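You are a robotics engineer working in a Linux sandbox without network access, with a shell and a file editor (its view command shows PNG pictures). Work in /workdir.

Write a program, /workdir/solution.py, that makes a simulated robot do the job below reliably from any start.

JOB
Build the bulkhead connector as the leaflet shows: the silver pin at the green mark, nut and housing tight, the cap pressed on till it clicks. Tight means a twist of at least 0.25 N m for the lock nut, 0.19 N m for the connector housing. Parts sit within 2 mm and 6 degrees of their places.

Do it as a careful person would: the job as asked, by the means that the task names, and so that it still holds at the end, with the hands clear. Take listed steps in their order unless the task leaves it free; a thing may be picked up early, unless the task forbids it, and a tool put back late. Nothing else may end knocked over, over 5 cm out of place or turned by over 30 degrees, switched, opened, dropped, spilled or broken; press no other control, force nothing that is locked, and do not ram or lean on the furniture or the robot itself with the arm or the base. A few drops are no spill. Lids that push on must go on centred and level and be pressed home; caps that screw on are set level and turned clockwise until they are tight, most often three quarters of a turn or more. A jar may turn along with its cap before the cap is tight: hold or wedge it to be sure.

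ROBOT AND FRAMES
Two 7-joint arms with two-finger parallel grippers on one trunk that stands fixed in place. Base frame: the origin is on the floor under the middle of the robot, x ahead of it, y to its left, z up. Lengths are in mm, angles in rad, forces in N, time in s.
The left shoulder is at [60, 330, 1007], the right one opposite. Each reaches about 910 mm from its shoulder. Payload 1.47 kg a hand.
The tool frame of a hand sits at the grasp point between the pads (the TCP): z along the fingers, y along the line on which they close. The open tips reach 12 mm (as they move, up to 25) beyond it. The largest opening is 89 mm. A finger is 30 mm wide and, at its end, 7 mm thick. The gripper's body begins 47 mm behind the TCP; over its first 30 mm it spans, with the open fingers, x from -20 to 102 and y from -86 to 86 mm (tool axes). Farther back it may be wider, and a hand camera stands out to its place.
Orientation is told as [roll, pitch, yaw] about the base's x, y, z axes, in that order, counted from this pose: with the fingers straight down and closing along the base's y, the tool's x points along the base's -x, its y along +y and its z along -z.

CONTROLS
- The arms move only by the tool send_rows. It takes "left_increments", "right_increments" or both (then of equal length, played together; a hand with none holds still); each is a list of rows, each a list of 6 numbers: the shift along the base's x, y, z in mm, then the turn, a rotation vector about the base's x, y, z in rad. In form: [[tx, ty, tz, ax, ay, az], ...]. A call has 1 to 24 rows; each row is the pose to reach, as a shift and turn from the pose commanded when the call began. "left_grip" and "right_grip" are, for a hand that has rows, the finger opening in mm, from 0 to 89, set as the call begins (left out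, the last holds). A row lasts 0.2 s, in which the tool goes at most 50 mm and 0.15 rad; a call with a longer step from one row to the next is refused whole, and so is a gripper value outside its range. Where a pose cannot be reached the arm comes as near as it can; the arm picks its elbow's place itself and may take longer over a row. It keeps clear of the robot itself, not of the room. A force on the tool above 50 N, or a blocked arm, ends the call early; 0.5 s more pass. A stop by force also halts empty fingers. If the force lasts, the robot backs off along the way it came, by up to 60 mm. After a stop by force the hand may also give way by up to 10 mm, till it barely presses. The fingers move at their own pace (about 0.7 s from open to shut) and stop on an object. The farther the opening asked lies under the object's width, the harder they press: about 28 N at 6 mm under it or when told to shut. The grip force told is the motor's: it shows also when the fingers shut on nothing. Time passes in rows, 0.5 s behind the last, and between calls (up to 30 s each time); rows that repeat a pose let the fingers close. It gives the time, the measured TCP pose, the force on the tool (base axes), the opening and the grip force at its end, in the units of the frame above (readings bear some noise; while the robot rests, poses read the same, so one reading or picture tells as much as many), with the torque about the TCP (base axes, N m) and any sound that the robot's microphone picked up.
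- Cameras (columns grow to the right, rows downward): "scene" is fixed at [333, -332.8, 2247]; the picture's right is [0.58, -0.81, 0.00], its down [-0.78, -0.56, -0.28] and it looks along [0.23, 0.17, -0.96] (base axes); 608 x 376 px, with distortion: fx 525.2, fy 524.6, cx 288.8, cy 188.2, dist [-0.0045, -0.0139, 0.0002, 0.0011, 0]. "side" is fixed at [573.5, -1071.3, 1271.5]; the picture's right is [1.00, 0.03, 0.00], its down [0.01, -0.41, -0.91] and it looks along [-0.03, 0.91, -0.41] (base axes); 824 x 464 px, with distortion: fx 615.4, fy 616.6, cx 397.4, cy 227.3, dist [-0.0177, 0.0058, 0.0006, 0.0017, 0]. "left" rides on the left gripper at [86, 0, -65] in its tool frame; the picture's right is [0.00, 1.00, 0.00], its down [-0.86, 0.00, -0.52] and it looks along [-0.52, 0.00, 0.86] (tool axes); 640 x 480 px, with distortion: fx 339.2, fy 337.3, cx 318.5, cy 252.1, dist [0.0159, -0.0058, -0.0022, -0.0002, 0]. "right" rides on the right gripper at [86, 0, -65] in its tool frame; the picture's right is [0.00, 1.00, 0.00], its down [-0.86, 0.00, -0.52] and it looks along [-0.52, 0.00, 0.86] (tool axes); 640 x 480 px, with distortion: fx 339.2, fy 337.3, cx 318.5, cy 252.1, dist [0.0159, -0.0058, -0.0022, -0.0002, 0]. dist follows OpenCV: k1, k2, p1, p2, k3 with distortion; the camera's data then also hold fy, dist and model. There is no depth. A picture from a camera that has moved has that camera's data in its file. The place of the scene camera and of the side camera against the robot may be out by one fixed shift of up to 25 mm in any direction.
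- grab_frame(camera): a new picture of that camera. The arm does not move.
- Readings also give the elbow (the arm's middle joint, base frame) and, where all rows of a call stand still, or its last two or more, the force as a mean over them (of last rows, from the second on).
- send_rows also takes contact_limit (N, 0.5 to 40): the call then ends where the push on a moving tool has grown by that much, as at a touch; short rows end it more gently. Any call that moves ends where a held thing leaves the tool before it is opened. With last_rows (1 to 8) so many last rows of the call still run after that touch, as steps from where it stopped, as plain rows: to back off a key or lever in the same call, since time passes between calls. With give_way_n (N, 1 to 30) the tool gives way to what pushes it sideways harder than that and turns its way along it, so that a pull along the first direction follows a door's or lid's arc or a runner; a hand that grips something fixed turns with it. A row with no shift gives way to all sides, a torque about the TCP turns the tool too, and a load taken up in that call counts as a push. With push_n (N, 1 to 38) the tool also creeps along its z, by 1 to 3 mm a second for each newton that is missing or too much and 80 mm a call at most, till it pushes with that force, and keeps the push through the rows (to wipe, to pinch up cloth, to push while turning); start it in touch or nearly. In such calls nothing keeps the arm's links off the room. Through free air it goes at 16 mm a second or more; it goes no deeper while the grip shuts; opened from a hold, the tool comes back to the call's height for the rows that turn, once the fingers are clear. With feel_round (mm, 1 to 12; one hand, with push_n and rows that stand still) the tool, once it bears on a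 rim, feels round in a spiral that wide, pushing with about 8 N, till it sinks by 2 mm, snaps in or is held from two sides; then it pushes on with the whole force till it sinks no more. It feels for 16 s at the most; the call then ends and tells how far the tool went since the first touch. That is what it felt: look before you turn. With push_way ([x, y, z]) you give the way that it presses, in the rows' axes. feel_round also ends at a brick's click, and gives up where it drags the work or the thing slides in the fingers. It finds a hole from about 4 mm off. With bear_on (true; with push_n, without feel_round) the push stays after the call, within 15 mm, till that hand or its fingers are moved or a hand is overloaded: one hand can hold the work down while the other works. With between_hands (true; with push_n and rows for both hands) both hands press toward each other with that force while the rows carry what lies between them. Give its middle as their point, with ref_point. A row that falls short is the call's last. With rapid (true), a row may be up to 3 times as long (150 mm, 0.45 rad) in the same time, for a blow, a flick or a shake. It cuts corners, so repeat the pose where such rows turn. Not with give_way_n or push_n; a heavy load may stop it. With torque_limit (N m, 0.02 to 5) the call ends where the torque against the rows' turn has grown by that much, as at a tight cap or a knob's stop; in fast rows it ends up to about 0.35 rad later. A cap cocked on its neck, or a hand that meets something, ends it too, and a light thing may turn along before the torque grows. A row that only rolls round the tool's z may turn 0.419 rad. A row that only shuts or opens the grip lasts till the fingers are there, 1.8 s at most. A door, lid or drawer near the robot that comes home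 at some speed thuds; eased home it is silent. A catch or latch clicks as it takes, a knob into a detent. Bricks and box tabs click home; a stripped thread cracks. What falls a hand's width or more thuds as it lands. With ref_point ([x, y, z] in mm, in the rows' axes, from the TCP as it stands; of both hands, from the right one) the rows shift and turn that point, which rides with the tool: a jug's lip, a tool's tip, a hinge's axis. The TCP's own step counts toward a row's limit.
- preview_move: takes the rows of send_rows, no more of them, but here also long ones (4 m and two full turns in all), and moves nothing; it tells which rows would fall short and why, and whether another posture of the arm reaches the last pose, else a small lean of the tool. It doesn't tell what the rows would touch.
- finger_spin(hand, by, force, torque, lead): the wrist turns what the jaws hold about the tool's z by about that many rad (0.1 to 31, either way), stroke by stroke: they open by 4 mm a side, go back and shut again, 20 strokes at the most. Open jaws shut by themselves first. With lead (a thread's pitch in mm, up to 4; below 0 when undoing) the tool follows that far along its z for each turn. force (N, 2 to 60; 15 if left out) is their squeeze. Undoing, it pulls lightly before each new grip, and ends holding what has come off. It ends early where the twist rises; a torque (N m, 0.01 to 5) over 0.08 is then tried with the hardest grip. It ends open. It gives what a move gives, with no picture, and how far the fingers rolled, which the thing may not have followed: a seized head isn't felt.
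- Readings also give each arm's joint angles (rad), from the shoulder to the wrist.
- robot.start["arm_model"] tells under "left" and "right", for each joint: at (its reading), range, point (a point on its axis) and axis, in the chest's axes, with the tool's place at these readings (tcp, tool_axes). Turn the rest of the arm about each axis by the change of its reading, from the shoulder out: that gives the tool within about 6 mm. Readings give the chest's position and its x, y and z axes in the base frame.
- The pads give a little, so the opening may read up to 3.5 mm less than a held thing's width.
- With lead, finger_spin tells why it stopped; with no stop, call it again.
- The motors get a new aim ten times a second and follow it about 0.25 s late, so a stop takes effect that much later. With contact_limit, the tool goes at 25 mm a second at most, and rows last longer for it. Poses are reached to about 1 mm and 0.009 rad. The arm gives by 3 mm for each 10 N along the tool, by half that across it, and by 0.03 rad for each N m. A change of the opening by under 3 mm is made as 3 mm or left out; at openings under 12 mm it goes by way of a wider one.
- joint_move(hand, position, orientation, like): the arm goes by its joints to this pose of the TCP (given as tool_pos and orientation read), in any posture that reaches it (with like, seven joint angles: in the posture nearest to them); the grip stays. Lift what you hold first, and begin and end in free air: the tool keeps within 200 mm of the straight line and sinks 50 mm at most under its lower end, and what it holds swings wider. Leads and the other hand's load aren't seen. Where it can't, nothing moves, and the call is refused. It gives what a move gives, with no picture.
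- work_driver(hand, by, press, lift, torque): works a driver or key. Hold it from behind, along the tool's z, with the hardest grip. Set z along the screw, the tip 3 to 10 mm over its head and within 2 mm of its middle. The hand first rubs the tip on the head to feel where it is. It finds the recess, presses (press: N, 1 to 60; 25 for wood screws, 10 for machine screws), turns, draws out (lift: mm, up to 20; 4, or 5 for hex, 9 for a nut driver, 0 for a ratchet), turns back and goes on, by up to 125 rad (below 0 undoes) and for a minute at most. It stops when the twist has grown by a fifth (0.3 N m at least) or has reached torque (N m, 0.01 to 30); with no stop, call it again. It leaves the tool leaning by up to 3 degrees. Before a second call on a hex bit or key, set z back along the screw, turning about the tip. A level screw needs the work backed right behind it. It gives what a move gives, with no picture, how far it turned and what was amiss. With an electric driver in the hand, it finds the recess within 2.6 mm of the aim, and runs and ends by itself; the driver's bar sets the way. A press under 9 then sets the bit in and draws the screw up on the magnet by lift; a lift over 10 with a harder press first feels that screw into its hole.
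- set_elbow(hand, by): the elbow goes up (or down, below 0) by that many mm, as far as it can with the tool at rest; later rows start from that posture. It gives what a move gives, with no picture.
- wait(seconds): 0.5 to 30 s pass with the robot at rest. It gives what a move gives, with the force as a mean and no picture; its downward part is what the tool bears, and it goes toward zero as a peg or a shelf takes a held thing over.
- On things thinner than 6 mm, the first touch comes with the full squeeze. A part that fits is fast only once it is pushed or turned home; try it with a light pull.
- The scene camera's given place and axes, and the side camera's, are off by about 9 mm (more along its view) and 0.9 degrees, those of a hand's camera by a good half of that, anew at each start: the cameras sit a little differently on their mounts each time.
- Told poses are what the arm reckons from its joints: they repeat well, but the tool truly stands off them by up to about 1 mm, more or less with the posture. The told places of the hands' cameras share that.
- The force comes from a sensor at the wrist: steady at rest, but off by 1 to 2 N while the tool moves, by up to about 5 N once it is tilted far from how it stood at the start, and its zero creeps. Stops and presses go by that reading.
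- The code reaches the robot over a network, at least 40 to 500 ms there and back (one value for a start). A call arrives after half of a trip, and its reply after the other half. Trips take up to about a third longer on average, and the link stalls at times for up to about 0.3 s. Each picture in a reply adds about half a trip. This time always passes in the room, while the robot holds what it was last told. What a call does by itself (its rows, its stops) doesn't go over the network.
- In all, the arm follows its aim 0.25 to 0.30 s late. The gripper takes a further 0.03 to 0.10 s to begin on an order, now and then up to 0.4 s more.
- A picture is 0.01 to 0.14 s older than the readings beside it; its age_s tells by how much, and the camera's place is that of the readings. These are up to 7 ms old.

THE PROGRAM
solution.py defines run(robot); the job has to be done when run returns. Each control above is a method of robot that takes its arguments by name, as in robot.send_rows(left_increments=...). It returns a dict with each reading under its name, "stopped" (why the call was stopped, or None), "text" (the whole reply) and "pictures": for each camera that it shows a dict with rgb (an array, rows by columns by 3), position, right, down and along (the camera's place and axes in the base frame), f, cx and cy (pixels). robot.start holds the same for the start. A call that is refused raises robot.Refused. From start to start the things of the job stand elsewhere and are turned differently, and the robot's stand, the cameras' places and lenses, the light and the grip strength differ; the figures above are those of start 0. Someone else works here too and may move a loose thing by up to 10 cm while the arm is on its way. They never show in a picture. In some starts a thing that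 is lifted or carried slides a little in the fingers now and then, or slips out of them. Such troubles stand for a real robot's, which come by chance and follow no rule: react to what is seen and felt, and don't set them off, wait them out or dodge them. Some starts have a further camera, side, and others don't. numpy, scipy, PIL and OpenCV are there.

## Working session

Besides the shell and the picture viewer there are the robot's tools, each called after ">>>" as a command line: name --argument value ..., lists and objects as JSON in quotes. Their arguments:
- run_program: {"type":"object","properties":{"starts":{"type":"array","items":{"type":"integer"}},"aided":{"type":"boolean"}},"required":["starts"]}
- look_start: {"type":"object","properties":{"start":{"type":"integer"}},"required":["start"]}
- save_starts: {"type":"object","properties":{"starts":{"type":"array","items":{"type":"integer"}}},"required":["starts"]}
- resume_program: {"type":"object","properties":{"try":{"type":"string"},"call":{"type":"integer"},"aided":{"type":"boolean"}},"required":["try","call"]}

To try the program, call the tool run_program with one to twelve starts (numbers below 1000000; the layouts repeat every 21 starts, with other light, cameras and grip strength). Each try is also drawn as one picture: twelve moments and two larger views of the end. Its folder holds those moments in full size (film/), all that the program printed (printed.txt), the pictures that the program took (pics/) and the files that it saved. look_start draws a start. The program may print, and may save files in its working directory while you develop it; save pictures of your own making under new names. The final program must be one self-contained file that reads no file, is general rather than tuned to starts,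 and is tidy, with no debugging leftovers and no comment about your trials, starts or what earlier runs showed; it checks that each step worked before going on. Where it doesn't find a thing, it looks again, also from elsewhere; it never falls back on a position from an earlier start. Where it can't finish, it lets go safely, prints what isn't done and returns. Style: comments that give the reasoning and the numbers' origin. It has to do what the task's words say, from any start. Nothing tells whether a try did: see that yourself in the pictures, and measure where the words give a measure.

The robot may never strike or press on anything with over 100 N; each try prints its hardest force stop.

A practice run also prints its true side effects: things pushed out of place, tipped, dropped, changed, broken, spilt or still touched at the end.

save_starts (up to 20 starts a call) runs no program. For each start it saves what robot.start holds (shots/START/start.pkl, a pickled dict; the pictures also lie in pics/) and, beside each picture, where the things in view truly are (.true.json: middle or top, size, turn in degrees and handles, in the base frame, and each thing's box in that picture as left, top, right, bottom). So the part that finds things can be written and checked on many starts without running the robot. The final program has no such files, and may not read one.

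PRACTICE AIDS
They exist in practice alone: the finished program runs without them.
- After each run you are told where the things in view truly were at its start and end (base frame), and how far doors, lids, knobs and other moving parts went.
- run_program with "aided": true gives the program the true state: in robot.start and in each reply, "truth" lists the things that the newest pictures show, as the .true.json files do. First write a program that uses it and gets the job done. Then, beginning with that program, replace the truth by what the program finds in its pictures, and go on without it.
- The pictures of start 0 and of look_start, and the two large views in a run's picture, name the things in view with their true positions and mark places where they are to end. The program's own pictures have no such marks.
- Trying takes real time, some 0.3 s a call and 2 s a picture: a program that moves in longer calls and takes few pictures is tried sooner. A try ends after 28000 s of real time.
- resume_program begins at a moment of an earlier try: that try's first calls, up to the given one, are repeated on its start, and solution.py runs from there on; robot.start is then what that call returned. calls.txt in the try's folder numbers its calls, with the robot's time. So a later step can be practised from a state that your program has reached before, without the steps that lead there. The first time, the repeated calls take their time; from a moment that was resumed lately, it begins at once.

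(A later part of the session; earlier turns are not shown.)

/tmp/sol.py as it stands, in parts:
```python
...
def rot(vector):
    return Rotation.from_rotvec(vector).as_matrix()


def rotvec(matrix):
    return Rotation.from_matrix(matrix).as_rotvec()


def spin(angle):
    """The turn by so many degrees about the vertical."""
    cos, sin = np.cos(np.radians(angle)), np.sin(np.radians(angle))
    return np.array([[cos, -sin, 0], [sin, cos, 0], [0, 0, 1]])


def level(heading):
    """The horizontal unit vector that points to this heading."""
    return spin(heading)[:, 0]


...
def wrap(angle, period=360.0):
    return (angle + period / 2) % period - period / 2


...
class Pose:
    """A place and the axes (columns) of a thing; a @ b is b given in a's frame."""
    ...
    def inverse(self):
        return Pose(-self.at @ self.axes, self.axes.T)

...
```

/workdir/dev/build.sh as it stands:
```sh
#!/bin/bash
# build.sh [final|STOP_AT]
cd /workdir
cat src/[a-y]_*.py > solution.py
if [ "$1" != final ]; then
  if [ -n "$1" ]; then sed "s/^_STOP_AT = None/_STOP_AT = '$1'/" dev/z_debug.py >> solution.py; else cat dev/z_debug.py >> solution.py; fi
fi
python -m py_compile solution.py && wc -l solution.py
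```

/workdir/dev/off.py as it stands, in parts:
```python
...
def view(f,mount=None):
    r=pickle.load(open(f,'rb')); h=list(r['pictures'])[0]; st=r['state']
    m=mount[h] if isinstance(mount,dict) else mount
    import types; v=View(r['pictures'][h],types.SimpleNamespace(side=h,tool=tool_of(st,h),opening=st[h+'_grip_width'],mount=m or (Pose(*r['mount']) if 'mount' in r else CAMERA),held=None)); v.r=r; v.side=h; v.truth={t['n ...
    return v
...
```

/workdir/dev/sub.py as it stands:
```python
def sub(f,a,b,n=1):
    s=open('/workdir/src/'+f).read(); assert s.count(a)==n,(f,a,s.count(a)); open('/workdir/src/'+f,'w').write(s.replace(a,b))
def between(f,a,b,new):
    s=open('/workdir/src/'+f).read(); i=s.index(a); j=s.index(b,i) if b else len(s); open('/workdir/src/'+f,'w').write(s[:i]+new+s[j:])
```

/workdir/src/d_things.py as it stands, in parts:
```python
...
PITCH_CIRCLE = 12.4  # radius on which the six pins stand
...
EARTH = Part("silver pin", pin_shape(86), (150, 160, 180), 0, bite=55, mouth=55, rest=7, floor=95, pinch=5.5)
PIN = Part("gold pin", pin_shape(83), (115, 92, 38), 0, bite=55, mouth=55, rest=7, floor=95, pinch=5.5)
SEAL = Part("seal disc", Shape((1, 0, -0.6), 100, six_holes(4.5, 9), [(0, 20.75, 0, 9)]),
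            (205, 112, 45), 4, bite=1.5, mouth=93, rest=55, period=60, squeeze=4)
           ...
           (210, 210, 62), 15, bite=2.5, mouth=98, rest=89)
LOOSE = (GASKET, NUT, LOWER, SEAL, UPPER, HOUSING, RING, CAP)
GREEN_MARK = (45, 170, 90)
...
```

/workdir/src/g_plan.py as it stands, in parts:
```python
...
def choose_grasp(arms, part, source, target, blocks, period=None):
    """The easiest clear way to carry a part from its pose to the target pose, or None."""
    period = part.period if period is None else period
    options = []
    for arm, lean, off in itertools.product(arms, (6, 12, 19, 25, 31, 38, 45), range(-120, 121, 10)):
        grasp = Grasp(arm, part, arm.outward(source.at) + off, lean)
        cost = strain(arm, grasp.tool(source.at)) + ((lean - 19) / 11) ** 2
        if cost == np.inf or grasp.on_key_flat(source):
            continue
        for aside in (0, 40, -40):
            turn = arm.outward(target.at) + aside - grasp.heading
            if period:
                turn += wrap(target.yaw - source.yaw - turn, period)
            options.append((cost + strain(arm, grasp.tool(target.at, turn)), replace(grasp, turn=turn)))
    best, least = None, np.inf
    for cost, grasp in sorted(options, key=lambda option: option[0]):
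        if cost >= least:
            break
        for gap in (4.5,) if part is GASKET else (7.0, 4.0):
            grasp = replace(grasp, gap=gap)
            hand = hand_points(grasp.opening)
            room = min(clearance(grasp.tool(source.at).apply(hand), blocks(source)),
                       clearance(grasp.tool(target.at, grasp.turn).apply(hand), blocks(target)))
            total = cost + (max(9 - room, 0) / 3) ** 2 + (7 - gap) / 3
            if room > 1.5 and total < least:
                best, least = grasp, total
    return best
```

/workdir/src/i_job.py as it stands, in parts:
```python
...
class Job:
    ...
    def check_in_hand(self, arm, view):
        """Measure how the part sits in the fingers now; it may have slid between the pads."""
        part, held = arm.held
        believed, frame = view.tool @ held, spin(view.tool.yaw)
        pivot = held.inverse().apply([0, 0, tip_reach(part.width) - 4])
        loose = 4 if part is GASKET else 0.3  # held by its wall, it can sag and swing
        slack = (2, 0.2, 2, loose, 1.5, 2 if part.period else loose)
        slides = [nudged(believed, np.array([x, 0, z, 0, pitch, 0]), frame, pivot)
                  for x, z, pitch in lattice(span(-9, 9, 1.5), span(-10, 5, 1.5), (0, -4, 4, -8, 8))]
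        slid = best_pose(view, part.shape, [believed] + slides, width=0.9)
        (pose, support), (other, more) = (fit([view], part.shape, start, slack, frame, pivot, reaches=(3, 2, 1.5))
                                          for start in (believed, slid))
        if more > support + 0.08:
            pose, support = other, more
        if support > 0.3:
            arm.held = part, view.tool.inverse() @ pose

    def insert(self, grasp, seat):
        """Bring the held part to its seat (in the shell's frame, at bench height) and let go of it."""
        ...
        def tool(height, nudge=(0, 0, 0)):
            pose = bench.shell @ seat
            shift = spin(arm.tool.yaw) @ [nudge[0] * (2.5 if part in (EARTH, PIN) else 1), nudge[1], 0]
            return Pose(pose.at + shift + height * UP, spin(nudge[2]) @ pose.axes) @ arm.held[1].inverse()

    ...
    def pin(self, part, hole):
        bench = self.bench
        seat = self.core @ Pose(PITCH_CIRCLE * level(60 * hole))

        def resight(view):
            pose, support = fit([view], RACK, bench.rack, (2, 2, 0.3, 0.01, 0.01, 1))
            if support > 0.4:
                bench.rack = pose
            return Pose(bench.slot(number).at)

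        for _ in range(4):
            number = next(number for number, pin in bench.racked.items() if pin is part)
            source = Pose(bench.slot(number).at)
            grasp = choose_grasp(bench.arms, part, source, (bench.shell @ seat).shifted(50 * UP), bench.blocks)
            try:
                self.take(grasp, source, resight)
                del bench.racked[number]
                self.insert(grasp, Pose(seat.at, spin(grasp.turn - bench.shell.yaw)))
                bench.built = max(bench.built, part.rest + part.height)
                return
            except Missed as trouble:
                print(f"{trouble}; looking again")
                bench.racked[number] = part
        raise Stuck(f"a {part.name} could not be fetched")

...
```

View /workdir/pics/m.png

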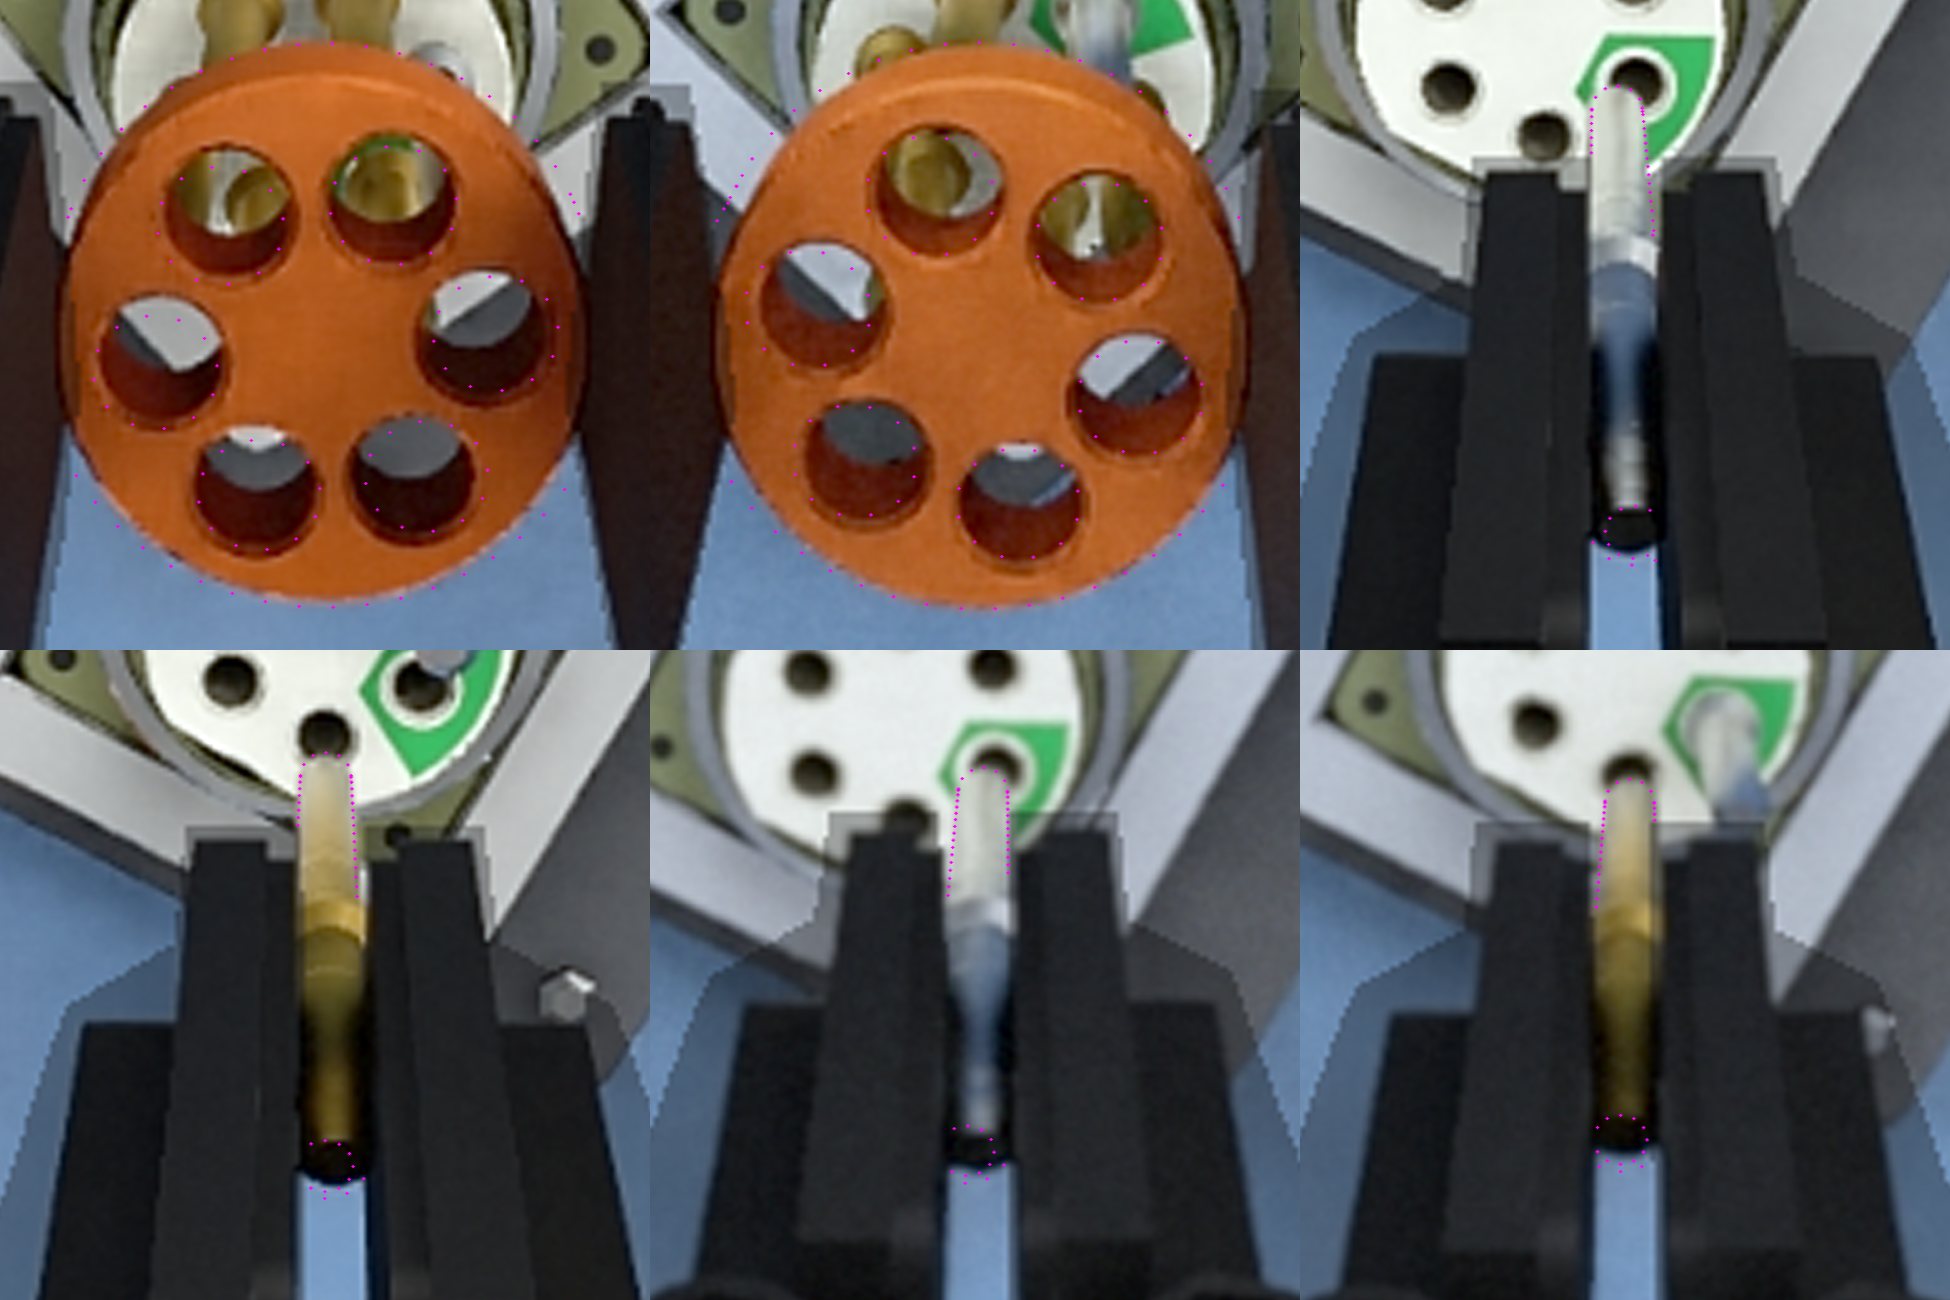

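```bash
cd /workdir; cat > /tmp/e1.py <<'EOF'
import sys; sys.path.insert(0,'dev')
from sub import *
sub('i_job.py','''        believed, frame = view.tool @ held, spin(view.tool.yaw)
''','''        if part in PINS:
            return
        # The soft seal is an oval while it is held.
        squash = Pose(np.zeros(3), np.diag([1, min((arm.opening + 0.8) / part.width, 1) if part is SEAL else 1, 1]))
        believed, frame = view.tool @ squash @ held, spin(view.tool.yaw)
''')
sub('i_job.py','''            arm.held = part, view.tool.inverse() @ pose
''','''            held = view.tool.inverse() @ pose
            arm.held = part, Pose(held.at, rot(rotvec(held.axes)))
''')
sub('i_job.py',"part in (EARTH, PIN)","part in PINS",2)
sub('d_things.py',"LOOSE = (","PINS = (EARTH, PIN)\nLOOSE = (")
sub('g_plan.py','''            if period:
                turn +=''','''            if part in PINS:  # the heading goes across or along the pitch circle, never at the next hole
                turn += wrap(target.yaw - grasp.heading - turn, 90)
            elif period:
                turn +=''')
sub('i_job.py',"seat = self.core @ Pose(PITCH_CIRCLE * level(60 * hole))","seat = self.core @ Pose(PITCH_CIRCLE * level(60 * hole), spin(60 * hole))")
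EOF
python /tmp/e1.py; dev/build.sh
```

```text
1396 solution.py
```

>>> run_program --starts '[0,1,4,5,6,7,8,9]' --aided true

```text
start 0: the program ran to its end; ended at 826 s after 363 calls; force stops 0; side effects: none; picture: runs/024_start0/film.png
truly, at the start (base frame, mm): flange gasket middle [665.0, 170.0, 756.0], turned -90.0 degrees; lower insert middle [575.0, -86.0, 755.0], turned -26.0 degrees; earth pin middle [685.0, -185.0, 787.0], turned -90.0 degrees; contact pin middle [685.0, -221.0, 785.0], turned -90.0 degrees; contact pin middle [645.0, -149.0, 785.0], turned -90.0 degrees; contact pin middle [645.0, -185.0, 785.0], turned -90.0 degrees; contact pin middle [645.0, -221.0, 785.0], turned -90.0 degrees; contact pin middle [685.0, -149.0, 785.0], turned -90.0 degrees; seal disc middle [792.0, 49.0, 744.0], turned -162.0 degrees; upper insert middle [577.0, 45.0, 747.0], turned 46.0 degrees; coding ring middle [763.0, -415.0, 745.0], turned -46.0 degrees; lock nut middle [762.0, 369.0, 745.0], turned 20.0 degrees; connector housing middle [805.0, -127.0, 770.0], turned -54.0 degrees; dust cap middle [731.0, -304.0, 747.0], turned 42.0 degrees; connector shell middle [665.0, 0.0, 763.0], turned -90.0 degrees
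truly, at the end (base frame, mm): flange gasket middle [665.0, 0.0, 766.0], turned 51.0 degrees; lower insert middle [666.0, -1.0, 779.0], turned -90.0 degrees; earth pin middle [665.0, -13.0, 790.0], turned -91.0 degrees; contact pin middle [676.0, -7.0, 788.0], turned -18.0 degrees; contact pin middle [665.0, 12.0, 788.0], turned -121.0 degrees; contact pin middle [654.0, 6.0, 788.0], turned -30.0 degrees; contact pin middle [654.0, -7.0, 788.0], turned -58.0 degrees; contact pin middle [676.0, 5.0, 788.0], turned -89.0 degrees; seal disc middle [665.0, -1.0, 800.0], turned -150.0 degrees; upper insert middle [665.0, -1.0, 811.0], turned 30.0 degrees; coding ring middle [665.0, 0.0, 819.0], turned -11.0 degrees; lock nut middle [665.0, 0.0, 772.0], turned -16.0 degrees; connector housing middle [665.0, 0.0, 808.0], turned 6.0 degrees; dust cap middle [665.0, 0.0, 835.0], turned 68.0 degrees

start 1: the program ran to its end; ended at 865 s after 364 calls; force stops 0; side effects: none; picture: runs/024_start1/film.png
truly, at the start (base frame, mm): flange gasket middle [665.0, 170.0, 756.0], turned -90.0 degrees; lower insert middle [779.0, -163.0, 755.0], turned -126.0 degrees; earth pin middle [685.0, -185.0, 787.0], turned -90.0 degrees; contact pin middle [685.0, -221.0, 785.0], turned -90.0 degrees; contact pin middle [645.0, -149.0, 785.0], turned -90.0 degrees; contact pin middle [645.0, -185.0, 785.0], turned -90.0 degrees; contact pin middle [645.0, -221.0, 785.0], turned -90.0 degrees; contact pin middle [685.0, -149.0, 785.0], turned -90.0 degrees; seal disc middle [760.0, 288.0, 744.0], turned 100.0 degrees; upper insert middle [550.0, 60.0, 747.0], turned -60.0 degrees; coding ring middle [548.0, -124.0, 745.0], turned -133.0 degrees; lock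 nut middle [633.0, 273.0, 745.0], turned -5.0 degrees; connector housing middle [844.0, -8.0, 770.0], turned -170.0 degrees; dust cap middle [676.0, -301.0, 747.0], turned -96.0 degrees; connector shell middle [665.0, 0.0, 763.0], turned -90.0 degrees
truly, at the end (base frame, mm): flange gasket middle [665.0, -1.0, 766.0], turned -106.0 degrees; lower insert middle [666.0, 0.0, 779.0], turned -90.0 degrees; earth pin middle [665.0, -12.0, 790.0], turned -88.0 degrees; contact pin middle [676.0, -6.0, 788.0], turned -21.0 degrees; contact pin middle [665.0, 12.0, 788.0], turned -63.0 degrees; contact pin middle [654.0, 6.0, 788.0], turned -30.0 degrees; contact pin middle [654.0, -6.0, 788.0], turned -60.0 degrees; contact pin middle [676.0, 6.0, 788.0], turned -90.0 degrees; seal disc middle [665.0, 0.0, 800.0], turned 90.0 degrees; upper insert middle [665.0, 0.0, 811.0], turned -91.0 degrees; coding ring middle [665.0, 1.0, 819.0], turned -119.0 degrees; lock nut middle [665.0, 0.0, 772.0], turned 4.0 degrees; connector housing middle [665.0, 0.0, 808.0], turned -106.0 degrees; dust cap middle [666.0, 0.0, 836.0], turned -100.0 degrees
Stopped: the cap does not click. Not done: cap.

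start 4: the program ran to its end; ended at 884 s after 407 calls; force stops 0; side effects: none; picture: runs/024_start4/film.png
truly, at the start (base frame, mm): flange gasket middle [660.0, 171.0, 756.0], turned -89.0 degrees; lower insert middle [773.0, 36.0, 755.0], turned 72.0 degrees; earth pin middle [685.0, -185.0, 787.0], turned -90.0 degrees; contact pin middle [685.0, -221.0, 785.0], turned -90.0 degrees; contact pin middle [645.0, -149.0, 785.0], turned -90.0 degrees; contact pin middle [645.0, -185.0, 785.0], turned -90.0 degrees; contact pin middle [645.0, -221.0, 785.0], turned -90.0 degrees; contact pin middle [685.0, -149.0, 785.0], turned -90.0 degrees; seal disc middle [593.0, 364.0, 744.0], turned -142.0 degrees; upper insert middle [770.0, 236.0, 747.0], turned 140.0 degrees; coding ring middle [565.0, -120.0, 745.0], turned 17.0 degrees; lock nut middle [574.0, 174.0, 745.0], turned -61.0 degrees; connector housing middle [775.0, -174.0, 770.0], turned 172.0 degrees; dust cap middle [610.0, -408.0, 747.0], turned -126.0 degrees; connector shell middle [665.0, 0.0, 763.0], turned -90.0 degrees
truly, at the end (base frame, mm): flange gasket middle [665.0, 0.0, 766.0], turned -139.0 degrees; lower insert middle [666.0, 1.0, 779.0], turned -90.0 degrees; earth pin middle [665.0, -11.0, 790.0], turned -90.0 degrees; contact pin middle [676.0, -6.0, 788.0], turned -31.0 degrees; contact pin middle [665.0, 13.0, 788.0], turned -65.0 degrees; contact pin middle [654.0, 7.0, 788.0], turned -31.0 degrees; contact pin middle [654.0, -5.0, 788.0], turned -60.0 degrees; contact pin middle [676.0, 7.0, 788.0], turned -82.0 degrees; seal disc middle [665.0, 1.0, 800.0], turned 149.0 degrees; upper insert middle [665.0, 1.0, 811.0], turned 90.0 degrees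; coding ring middle [665.0, 1.0, 819.0], turned 31.0 degrees; lock nut middle [665.0, 0.0, 772.0], turned -74.0 degrees; connector housing middle [665.0, 0.0, 808.0], turned -129.0 degrees; dust cap middle [665.0, 0.0, 835.0], turned -129.0 degrees
the housing is not where it was; looking again

start 5: the program ran to its end; ended at 931 s after 411 calls; force stops 0; side effects: none; picture: runs/024_start5/film.png
truly, at the start (base frame, mm): flange gasket middle [665.0, 270.0, 756.0], turned -90.0 degrees; lower insert middle [835.0, 65.0, 755.0], turned 175.0 degrees; earth pin middle [685.0, -85.0, 787.0], turned -90.0 degrees; contact pin middle [685.0, -121.0, 785.0], turned -90.0 degrees; contact pin middle [645.0, -49.0, 785.0], turned -90.0 degrees; contact pin middle [645.0, -85.0, 785.0], turned -90.0 degrees; contact pin middle [645.0, -121.0, 785.0], turned -90.0 degrees; contact pin middle [685.0, -49.0, 785.0], turned -90.0 degrees; seal disc middle [561.0, 158.0, 744.0], turned -150.0 degrees; upper insert middle [766.0, 373.0, 747.0], turned -109.0 degrees; coding ring middle [750.0, 116.0, 745.0], turned 75.0 degrees; lock nut middle [655.0, 401.0, 745.0], turned -131.0 degrees; connector housing middle [779.0, -28.0, 770.0], turned -64.0 degrees; dust cap middle [794.0, -125.0, 747.0], turned 71.0 degrees; connector shell middle [665.0, 100.0, 763.0], turned -90.0 degrees
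truly, at the end (base frame, mm): flange gasket middle [666.0, 100.0, 766.0], turned -148.0 degrees; lower insert middle [667.0, 100.0, 779.0], turned -91.0 degrees; earth pin middle [665.0, 88.0, 790.0], turned -91.0 degrees; contact pin middle [676.0, 94.0, 788.0], turned -90.0 degrees; contact pin middle [666.0, 113.0, 788.0], turned -63.0 degrees; contact pin middle [655.0, 107.0, 788.0], turned -64.0 degrees; contact pin middle [655.0, 94.0, 788.0], turned -82.0 degrees; contact pin middle [676.0, 107.0, 788.0], turned -120.0 degrees; seal disc middle [666.0, 100.0, 800.0], turned -152.0 degrees; upper insert middle [666.0, 100.0, 811.0], turned -152.0 degrees; coding ring middle [665.0, 100.0, 819.0], turned 71.0 degrees; lock nut middle [665.0, 100.0, 772.0], turned 165.0 degrees; connector housing middle [665.0, 100.0, 808.0], turned -45.0 degrees; dust cap middle [665.0, 100.0, 835.0], turned 92.0 degrees; connector shell middle [665.0, 100.0, 763.0], turned -90.0 degrees
the lower insert is not where it was; looking again

start 6: the program ran to its end; ended at 69 s after 31 calls; force stops 0; side effects: none; picture: runs/024_start6/film.png
truly, at the start (base frame, mm): flange gasket middle [715.0, 220.0, 756.0], turned -90.0 degrees; lower insert middle [605.0, 66.0, 755.0], turned -57.0 degrees; earth pin middle [735.0, -135.0, 787.0], turned -90.0 degrees; contact pin middle [735.0, -171.0, 785.0], turned -90.0 degrees; contact pin middle [695.0, -99.0, 785.0], turned -90.0 degrees; contact pin middle [695.0, -135.0, 785.0], turned -90.0 degrees; contact pin middle [695.0, -171.0, 785.0], turned -90.0 degrees; contact pin middle [735.0, -99.0, 785.0], turned -90.0 degrees; seal disc middle [857.0, 191.0, 744.0], turned -61.0 degrees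; upper insert middle [598.0, 183.0, 747.0], turned -17.0 degrees; coding ring middle [644.0, -252.0, 745.0], turned 110.0 degrees; lock nut middle [783.0, 324.0, 745.0], turned 39.0 degrees; connector housing middle [870.0, 100.0, 770.0], turned 67.0 degrees; dust cap middle [738.0, -287.0, 747.0], turned -37.0 degrees
truly, at the end (base frame, mm): flange gasket middle [715.0, 220.0, 756.0], turned -90.0 degrees; lower insert middle [605.0, 66.0, 755.0], turned -57.0 degrees; earth pin middle [735.0, -135.0, 787.0], turned -90.0 degrees; contact pin middle [735.0, -171.0, 785.0], turned -90.0 degrees; contact pin middle [695.0, -99.0, 785.0], turned -90.0 degrees; contact pin middle [695.0, -135.0, 785.0], turned -90.0 degrees; contact pin middle [695.0, -171.0, 785.0], turned -90.0 degrees; contact pin middle [735.0, -99.0, 785.0], turned -90.0 degrees; seal disc middle [857.0, 191.0, 744.0], turned -61.0 degrees; upper insert middle [598.0, 183.0, 747.0], turned -17.0 degrees; coding ring middle [644.0, -252.0, 745.0], turned 110.0 degrees; lock nut middle [783.0, 324.0, 745.0], turned 39.0 degrees; connector housing middle [870.0, 100.0, 770.0], turned 67.0 degrees; dust cap middle [738.0, -287.0, 747.0], turned -37.0 degrees
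Stopped: the right camera does not show the fixture clearly. Not done: finding the parts, gasket, lock nut, lower insert, pins, seal disc, upper insert, housing, coding ring, cap.

start 7: the program ran to its end; ended at 420 s after 174 calls; force stops 0; side effects: none; picture: runs/024_start7/film.png
truly, at the start (base frame, mm): flange gasket middle [669.0, 217.0, 756.0], turned -89.0 degrees; lower insert middle [846.0, 380.0, 755.0], turned 130.0 degrees; earth pin middle [685.0, -135.0, 787.0], turned -90.0 degrees; contact pin middle [685.0, -171.0, 785.0], turned -90.0 degrees; contact pin middle [645.0, -99.0, 785.0], turned -90.0 degrees; contact pin middle [645.0, -135.0, 785.0], turned -90.0 degrees; contact pin middle [645.0, -171.0, 785.0], turned -90.0 degrees; contact pin middle [685.0, -99.0, 785.0], turned -90.0 degrees; seal disc middle [565.0, -35.0, 744.0], turned -108.0 degrees; upper insert middle [565.0, 213.0, 747.0], turned -148.0 degrees; coding ring middle [824.0, -22.0, 745.0], turned -54.0 degrees; lock nut middle [762.0, 345.0, 745.0], turned 29.0 degrees; connector housing middle [817.0, -114.0, 770.0], turned -13.0 degrees; dust cap middle [720.0, -250.0, 747.0], turned -100.0 degrees; connector shell middle [665.0, 50.0, 763.0], turned -90.0 degrees
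truly, at the end (base frame, mm): flange gasket middle [665.0, 50.0, 766.0], turned -87.0 degrees; lower insert middle [679.0, 141.0, 760.0], turned 90.0 degrees; earth pin middle [685.0, -135.0, 787.0], turned -90.0 degrees; contact pin middle [685.0, -171.0, 785.0], turned -90.0 degrees; contact pin middle [645.0, -99.0, 785.0], turned -90.0 degrees; contact pin middle [645.0, -135.0, 785.0], turned -90.0 degrees; contact pin middle [645.0, -171.0, 785.0], turned -90.0 degrees; contact pin middle [685.0, -99.0, 785.0], turned -90.0 degrees; seal disc middle [565.0, -35.0, 744.0], turned -108.0 degrees; upper insert middle [565.0, 213.0, 747.0], turned -148.0 degrees; coding ring middle [824.0, -22.0, 745.0], turned -54.0 degrees; lock nut middle [665.0, 50.0, 772.0], turned -7.0 degrees; connector housing middle [817.0, -114.0, 770.0], turned -13.0 degrees; dust cap middle [720.0, -250.0, 747.0], turned -100.0 degrees
the lock nut is not where it was; looking again
the lower insert slipped out of the fingers; looking again
Stopped: the lower insert is lost. Not done: lower insert, pins, seal disc, upper insert, housing, coding ring, cap.

start 8: the program ran to its end; ended at 842 s after 373 calls; force stops 0; side effects: none; picture: runs/024_start8/film.png
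truly, at the start (base frame, mm): flange gasket middle [665.0, 170.0, 756.0], turned -90.0 degrees; lower insert middle [560.0, 345.0, 755.0], turned -98.0 degrees; earth pin middle [685.0, -185.0, 787.0], turned -90.0 degrees; contact pin middle [685.0, -221.0, 785.0], turned -90.0 degrees; contact pin middle [645.0, -149.0, 785.0], turned -90.0 degrees; contact pin middle [645.0, -185.0, 785.0], turned -90.0 degrees; contact pin middle [645.0, -221.0, 785.0], turned -90.0 degrees; contact pin middle [685.0, -149.0, 785.0], turned -90.0 degrees; seal disc middle [564.0, 90.0, 744.0], turned -178.0 degrees; upper insert middle [840.0, 25.0, 747.0], turned 83.0 degrees; coding ring middle [577.0, -81.0, 745.0], turned -98.0 degrees; lock nut middle [706.0, 313.0, 745.0], turned -79.0 degrees; connector housing middle [821.0, -57.0, 770.0], turned 112.0 degrees; dust cap middle [668.0, -361.0, 747.0], turned 81.0 degrees; connector shell middle [665.0, 0.0, 763.0], turned -90.0 degrees
truly, at the end (base frame, mm): flange gasket middle [665.0, 1.0, 766.0], turned -160.0 degrees; lower insert middle [666.0, 0.0, 779.0], turned -89.0 degrees; earth pin middle [665.0, -12.0, 790.0], turned -89.0 degrees; contact pin middle [676.0, -6.0, 788.0], turned -25.0 degrees; contact pin middle [665.0, 13.0, 788.0], turned -75.0 degrees; contact pin middle [654.0, 6.0, 788.0], turned -26.0 degrees; contact pin middle [654.0, -6.0, 788.0], turned -59.0 degrees; contact pin middle [676.0, 6.0, 788.0], turned -81.0 degrees; seal disc middle [665.0, 0.0, 800.0], turned 152.0 degrees; upper insert middle [665.0, 0.0, 811.0], turned 150.0 degrees; coding ring middle [665.0, 0.0, 819.0], turned -107.0 degrees; lock nut middle [665.0, 0.0, 772.0], turned -116.0 degrees; connector housing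 middle [665.0, 0.0, 808.0], turned 167.0 degrees; dust cap middle [665.0, 0.0, 835.0], turned 142.0 degrees
the lock nut is not where it was; looking again

start 9: the program ran to its end; ended at 1095 s after 490 calls; force stops 0; side effects: none; picture: runs/024_start9/film.png
truly, at the start (base frame, mm): flange gasket middle [665.0, 120.0, 756.0], turned -90.0 degrees; lower insert middle [547.0, -38.0, 755.0], turned -102.0 degrees; earth pin middle [685.0, -235.0, 787.0], turned -90.0 degrees; contact pin middle [685.0, -271.0, 785.0], turned -90.0 degrees; contact pin middle [645.0, -199.0, 785.0], turned -90.0 degrees; contact pin middle [645.0, -235.0, 785.0], turned -90.0 degrees; contact pin middle [645.0, -271.0, 785.0], turned -90.0 degrees; contact pin middle [685.0, -199.0, 785.0], turned -90.0 degrees; seal disc middle [562.0, 160.0, 744.0], turned -62.0 degrees; upper insert middle [789.0, 218.0, 747.0], turned 157.0 degrees; coding ring middle [556.0, -199.0, 745.0], turned -160.0 degrees; lock nut middle [705.0, 276.0, 745.0], turned 142.0 degrees; connector housing middle [778.0, -33.0, 770.0], turned -164.0 degrees; dust cap middle [762.0, -362.0, 747.0], turned -84.0 degrees
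truly, at the end (base frame, mm): flange gasket middle [665.0, -49.0, 766.0], turned -77.0 degrees; lower insert middle [666.0, -50.0, 779.0], turned -90.0 degrees; earth pin middle [665.0, -62.0, 790.0], turned -91.0 degrees; contact pin middle [676.0, -57.0, 788.0], turned -30.0 degrees; contact pin middle [665.0, -38.0, 788.0], turned -90.0 degrees; contact pin middle [654.0, -44.0, 788.0], turned -30.0 degrees; contact pin middle [654.0, -56.0, 788.0], turned -92.0 degrees; contact pin middle [675.0, -44.0, 788.0], turned -60.0 degrees; seal disc middle [665.0, -50.0, 800.0], turned -91.0 degrees; upper insert middle [665.0, -50.0, 811.0], turned 149.0 degrees; coding ring middle [665.0, -49.0, 819.0], turned -145.0 degrees; lock nut middle [665.0, -50.0, 772.0], turned 129.0 degrees; connector housing middle [665.0, -50.0, 808.0], turned -134.0 degrees; dust cap middle [665.0, -50.0, 835.0], turned -57.0 degrees
```

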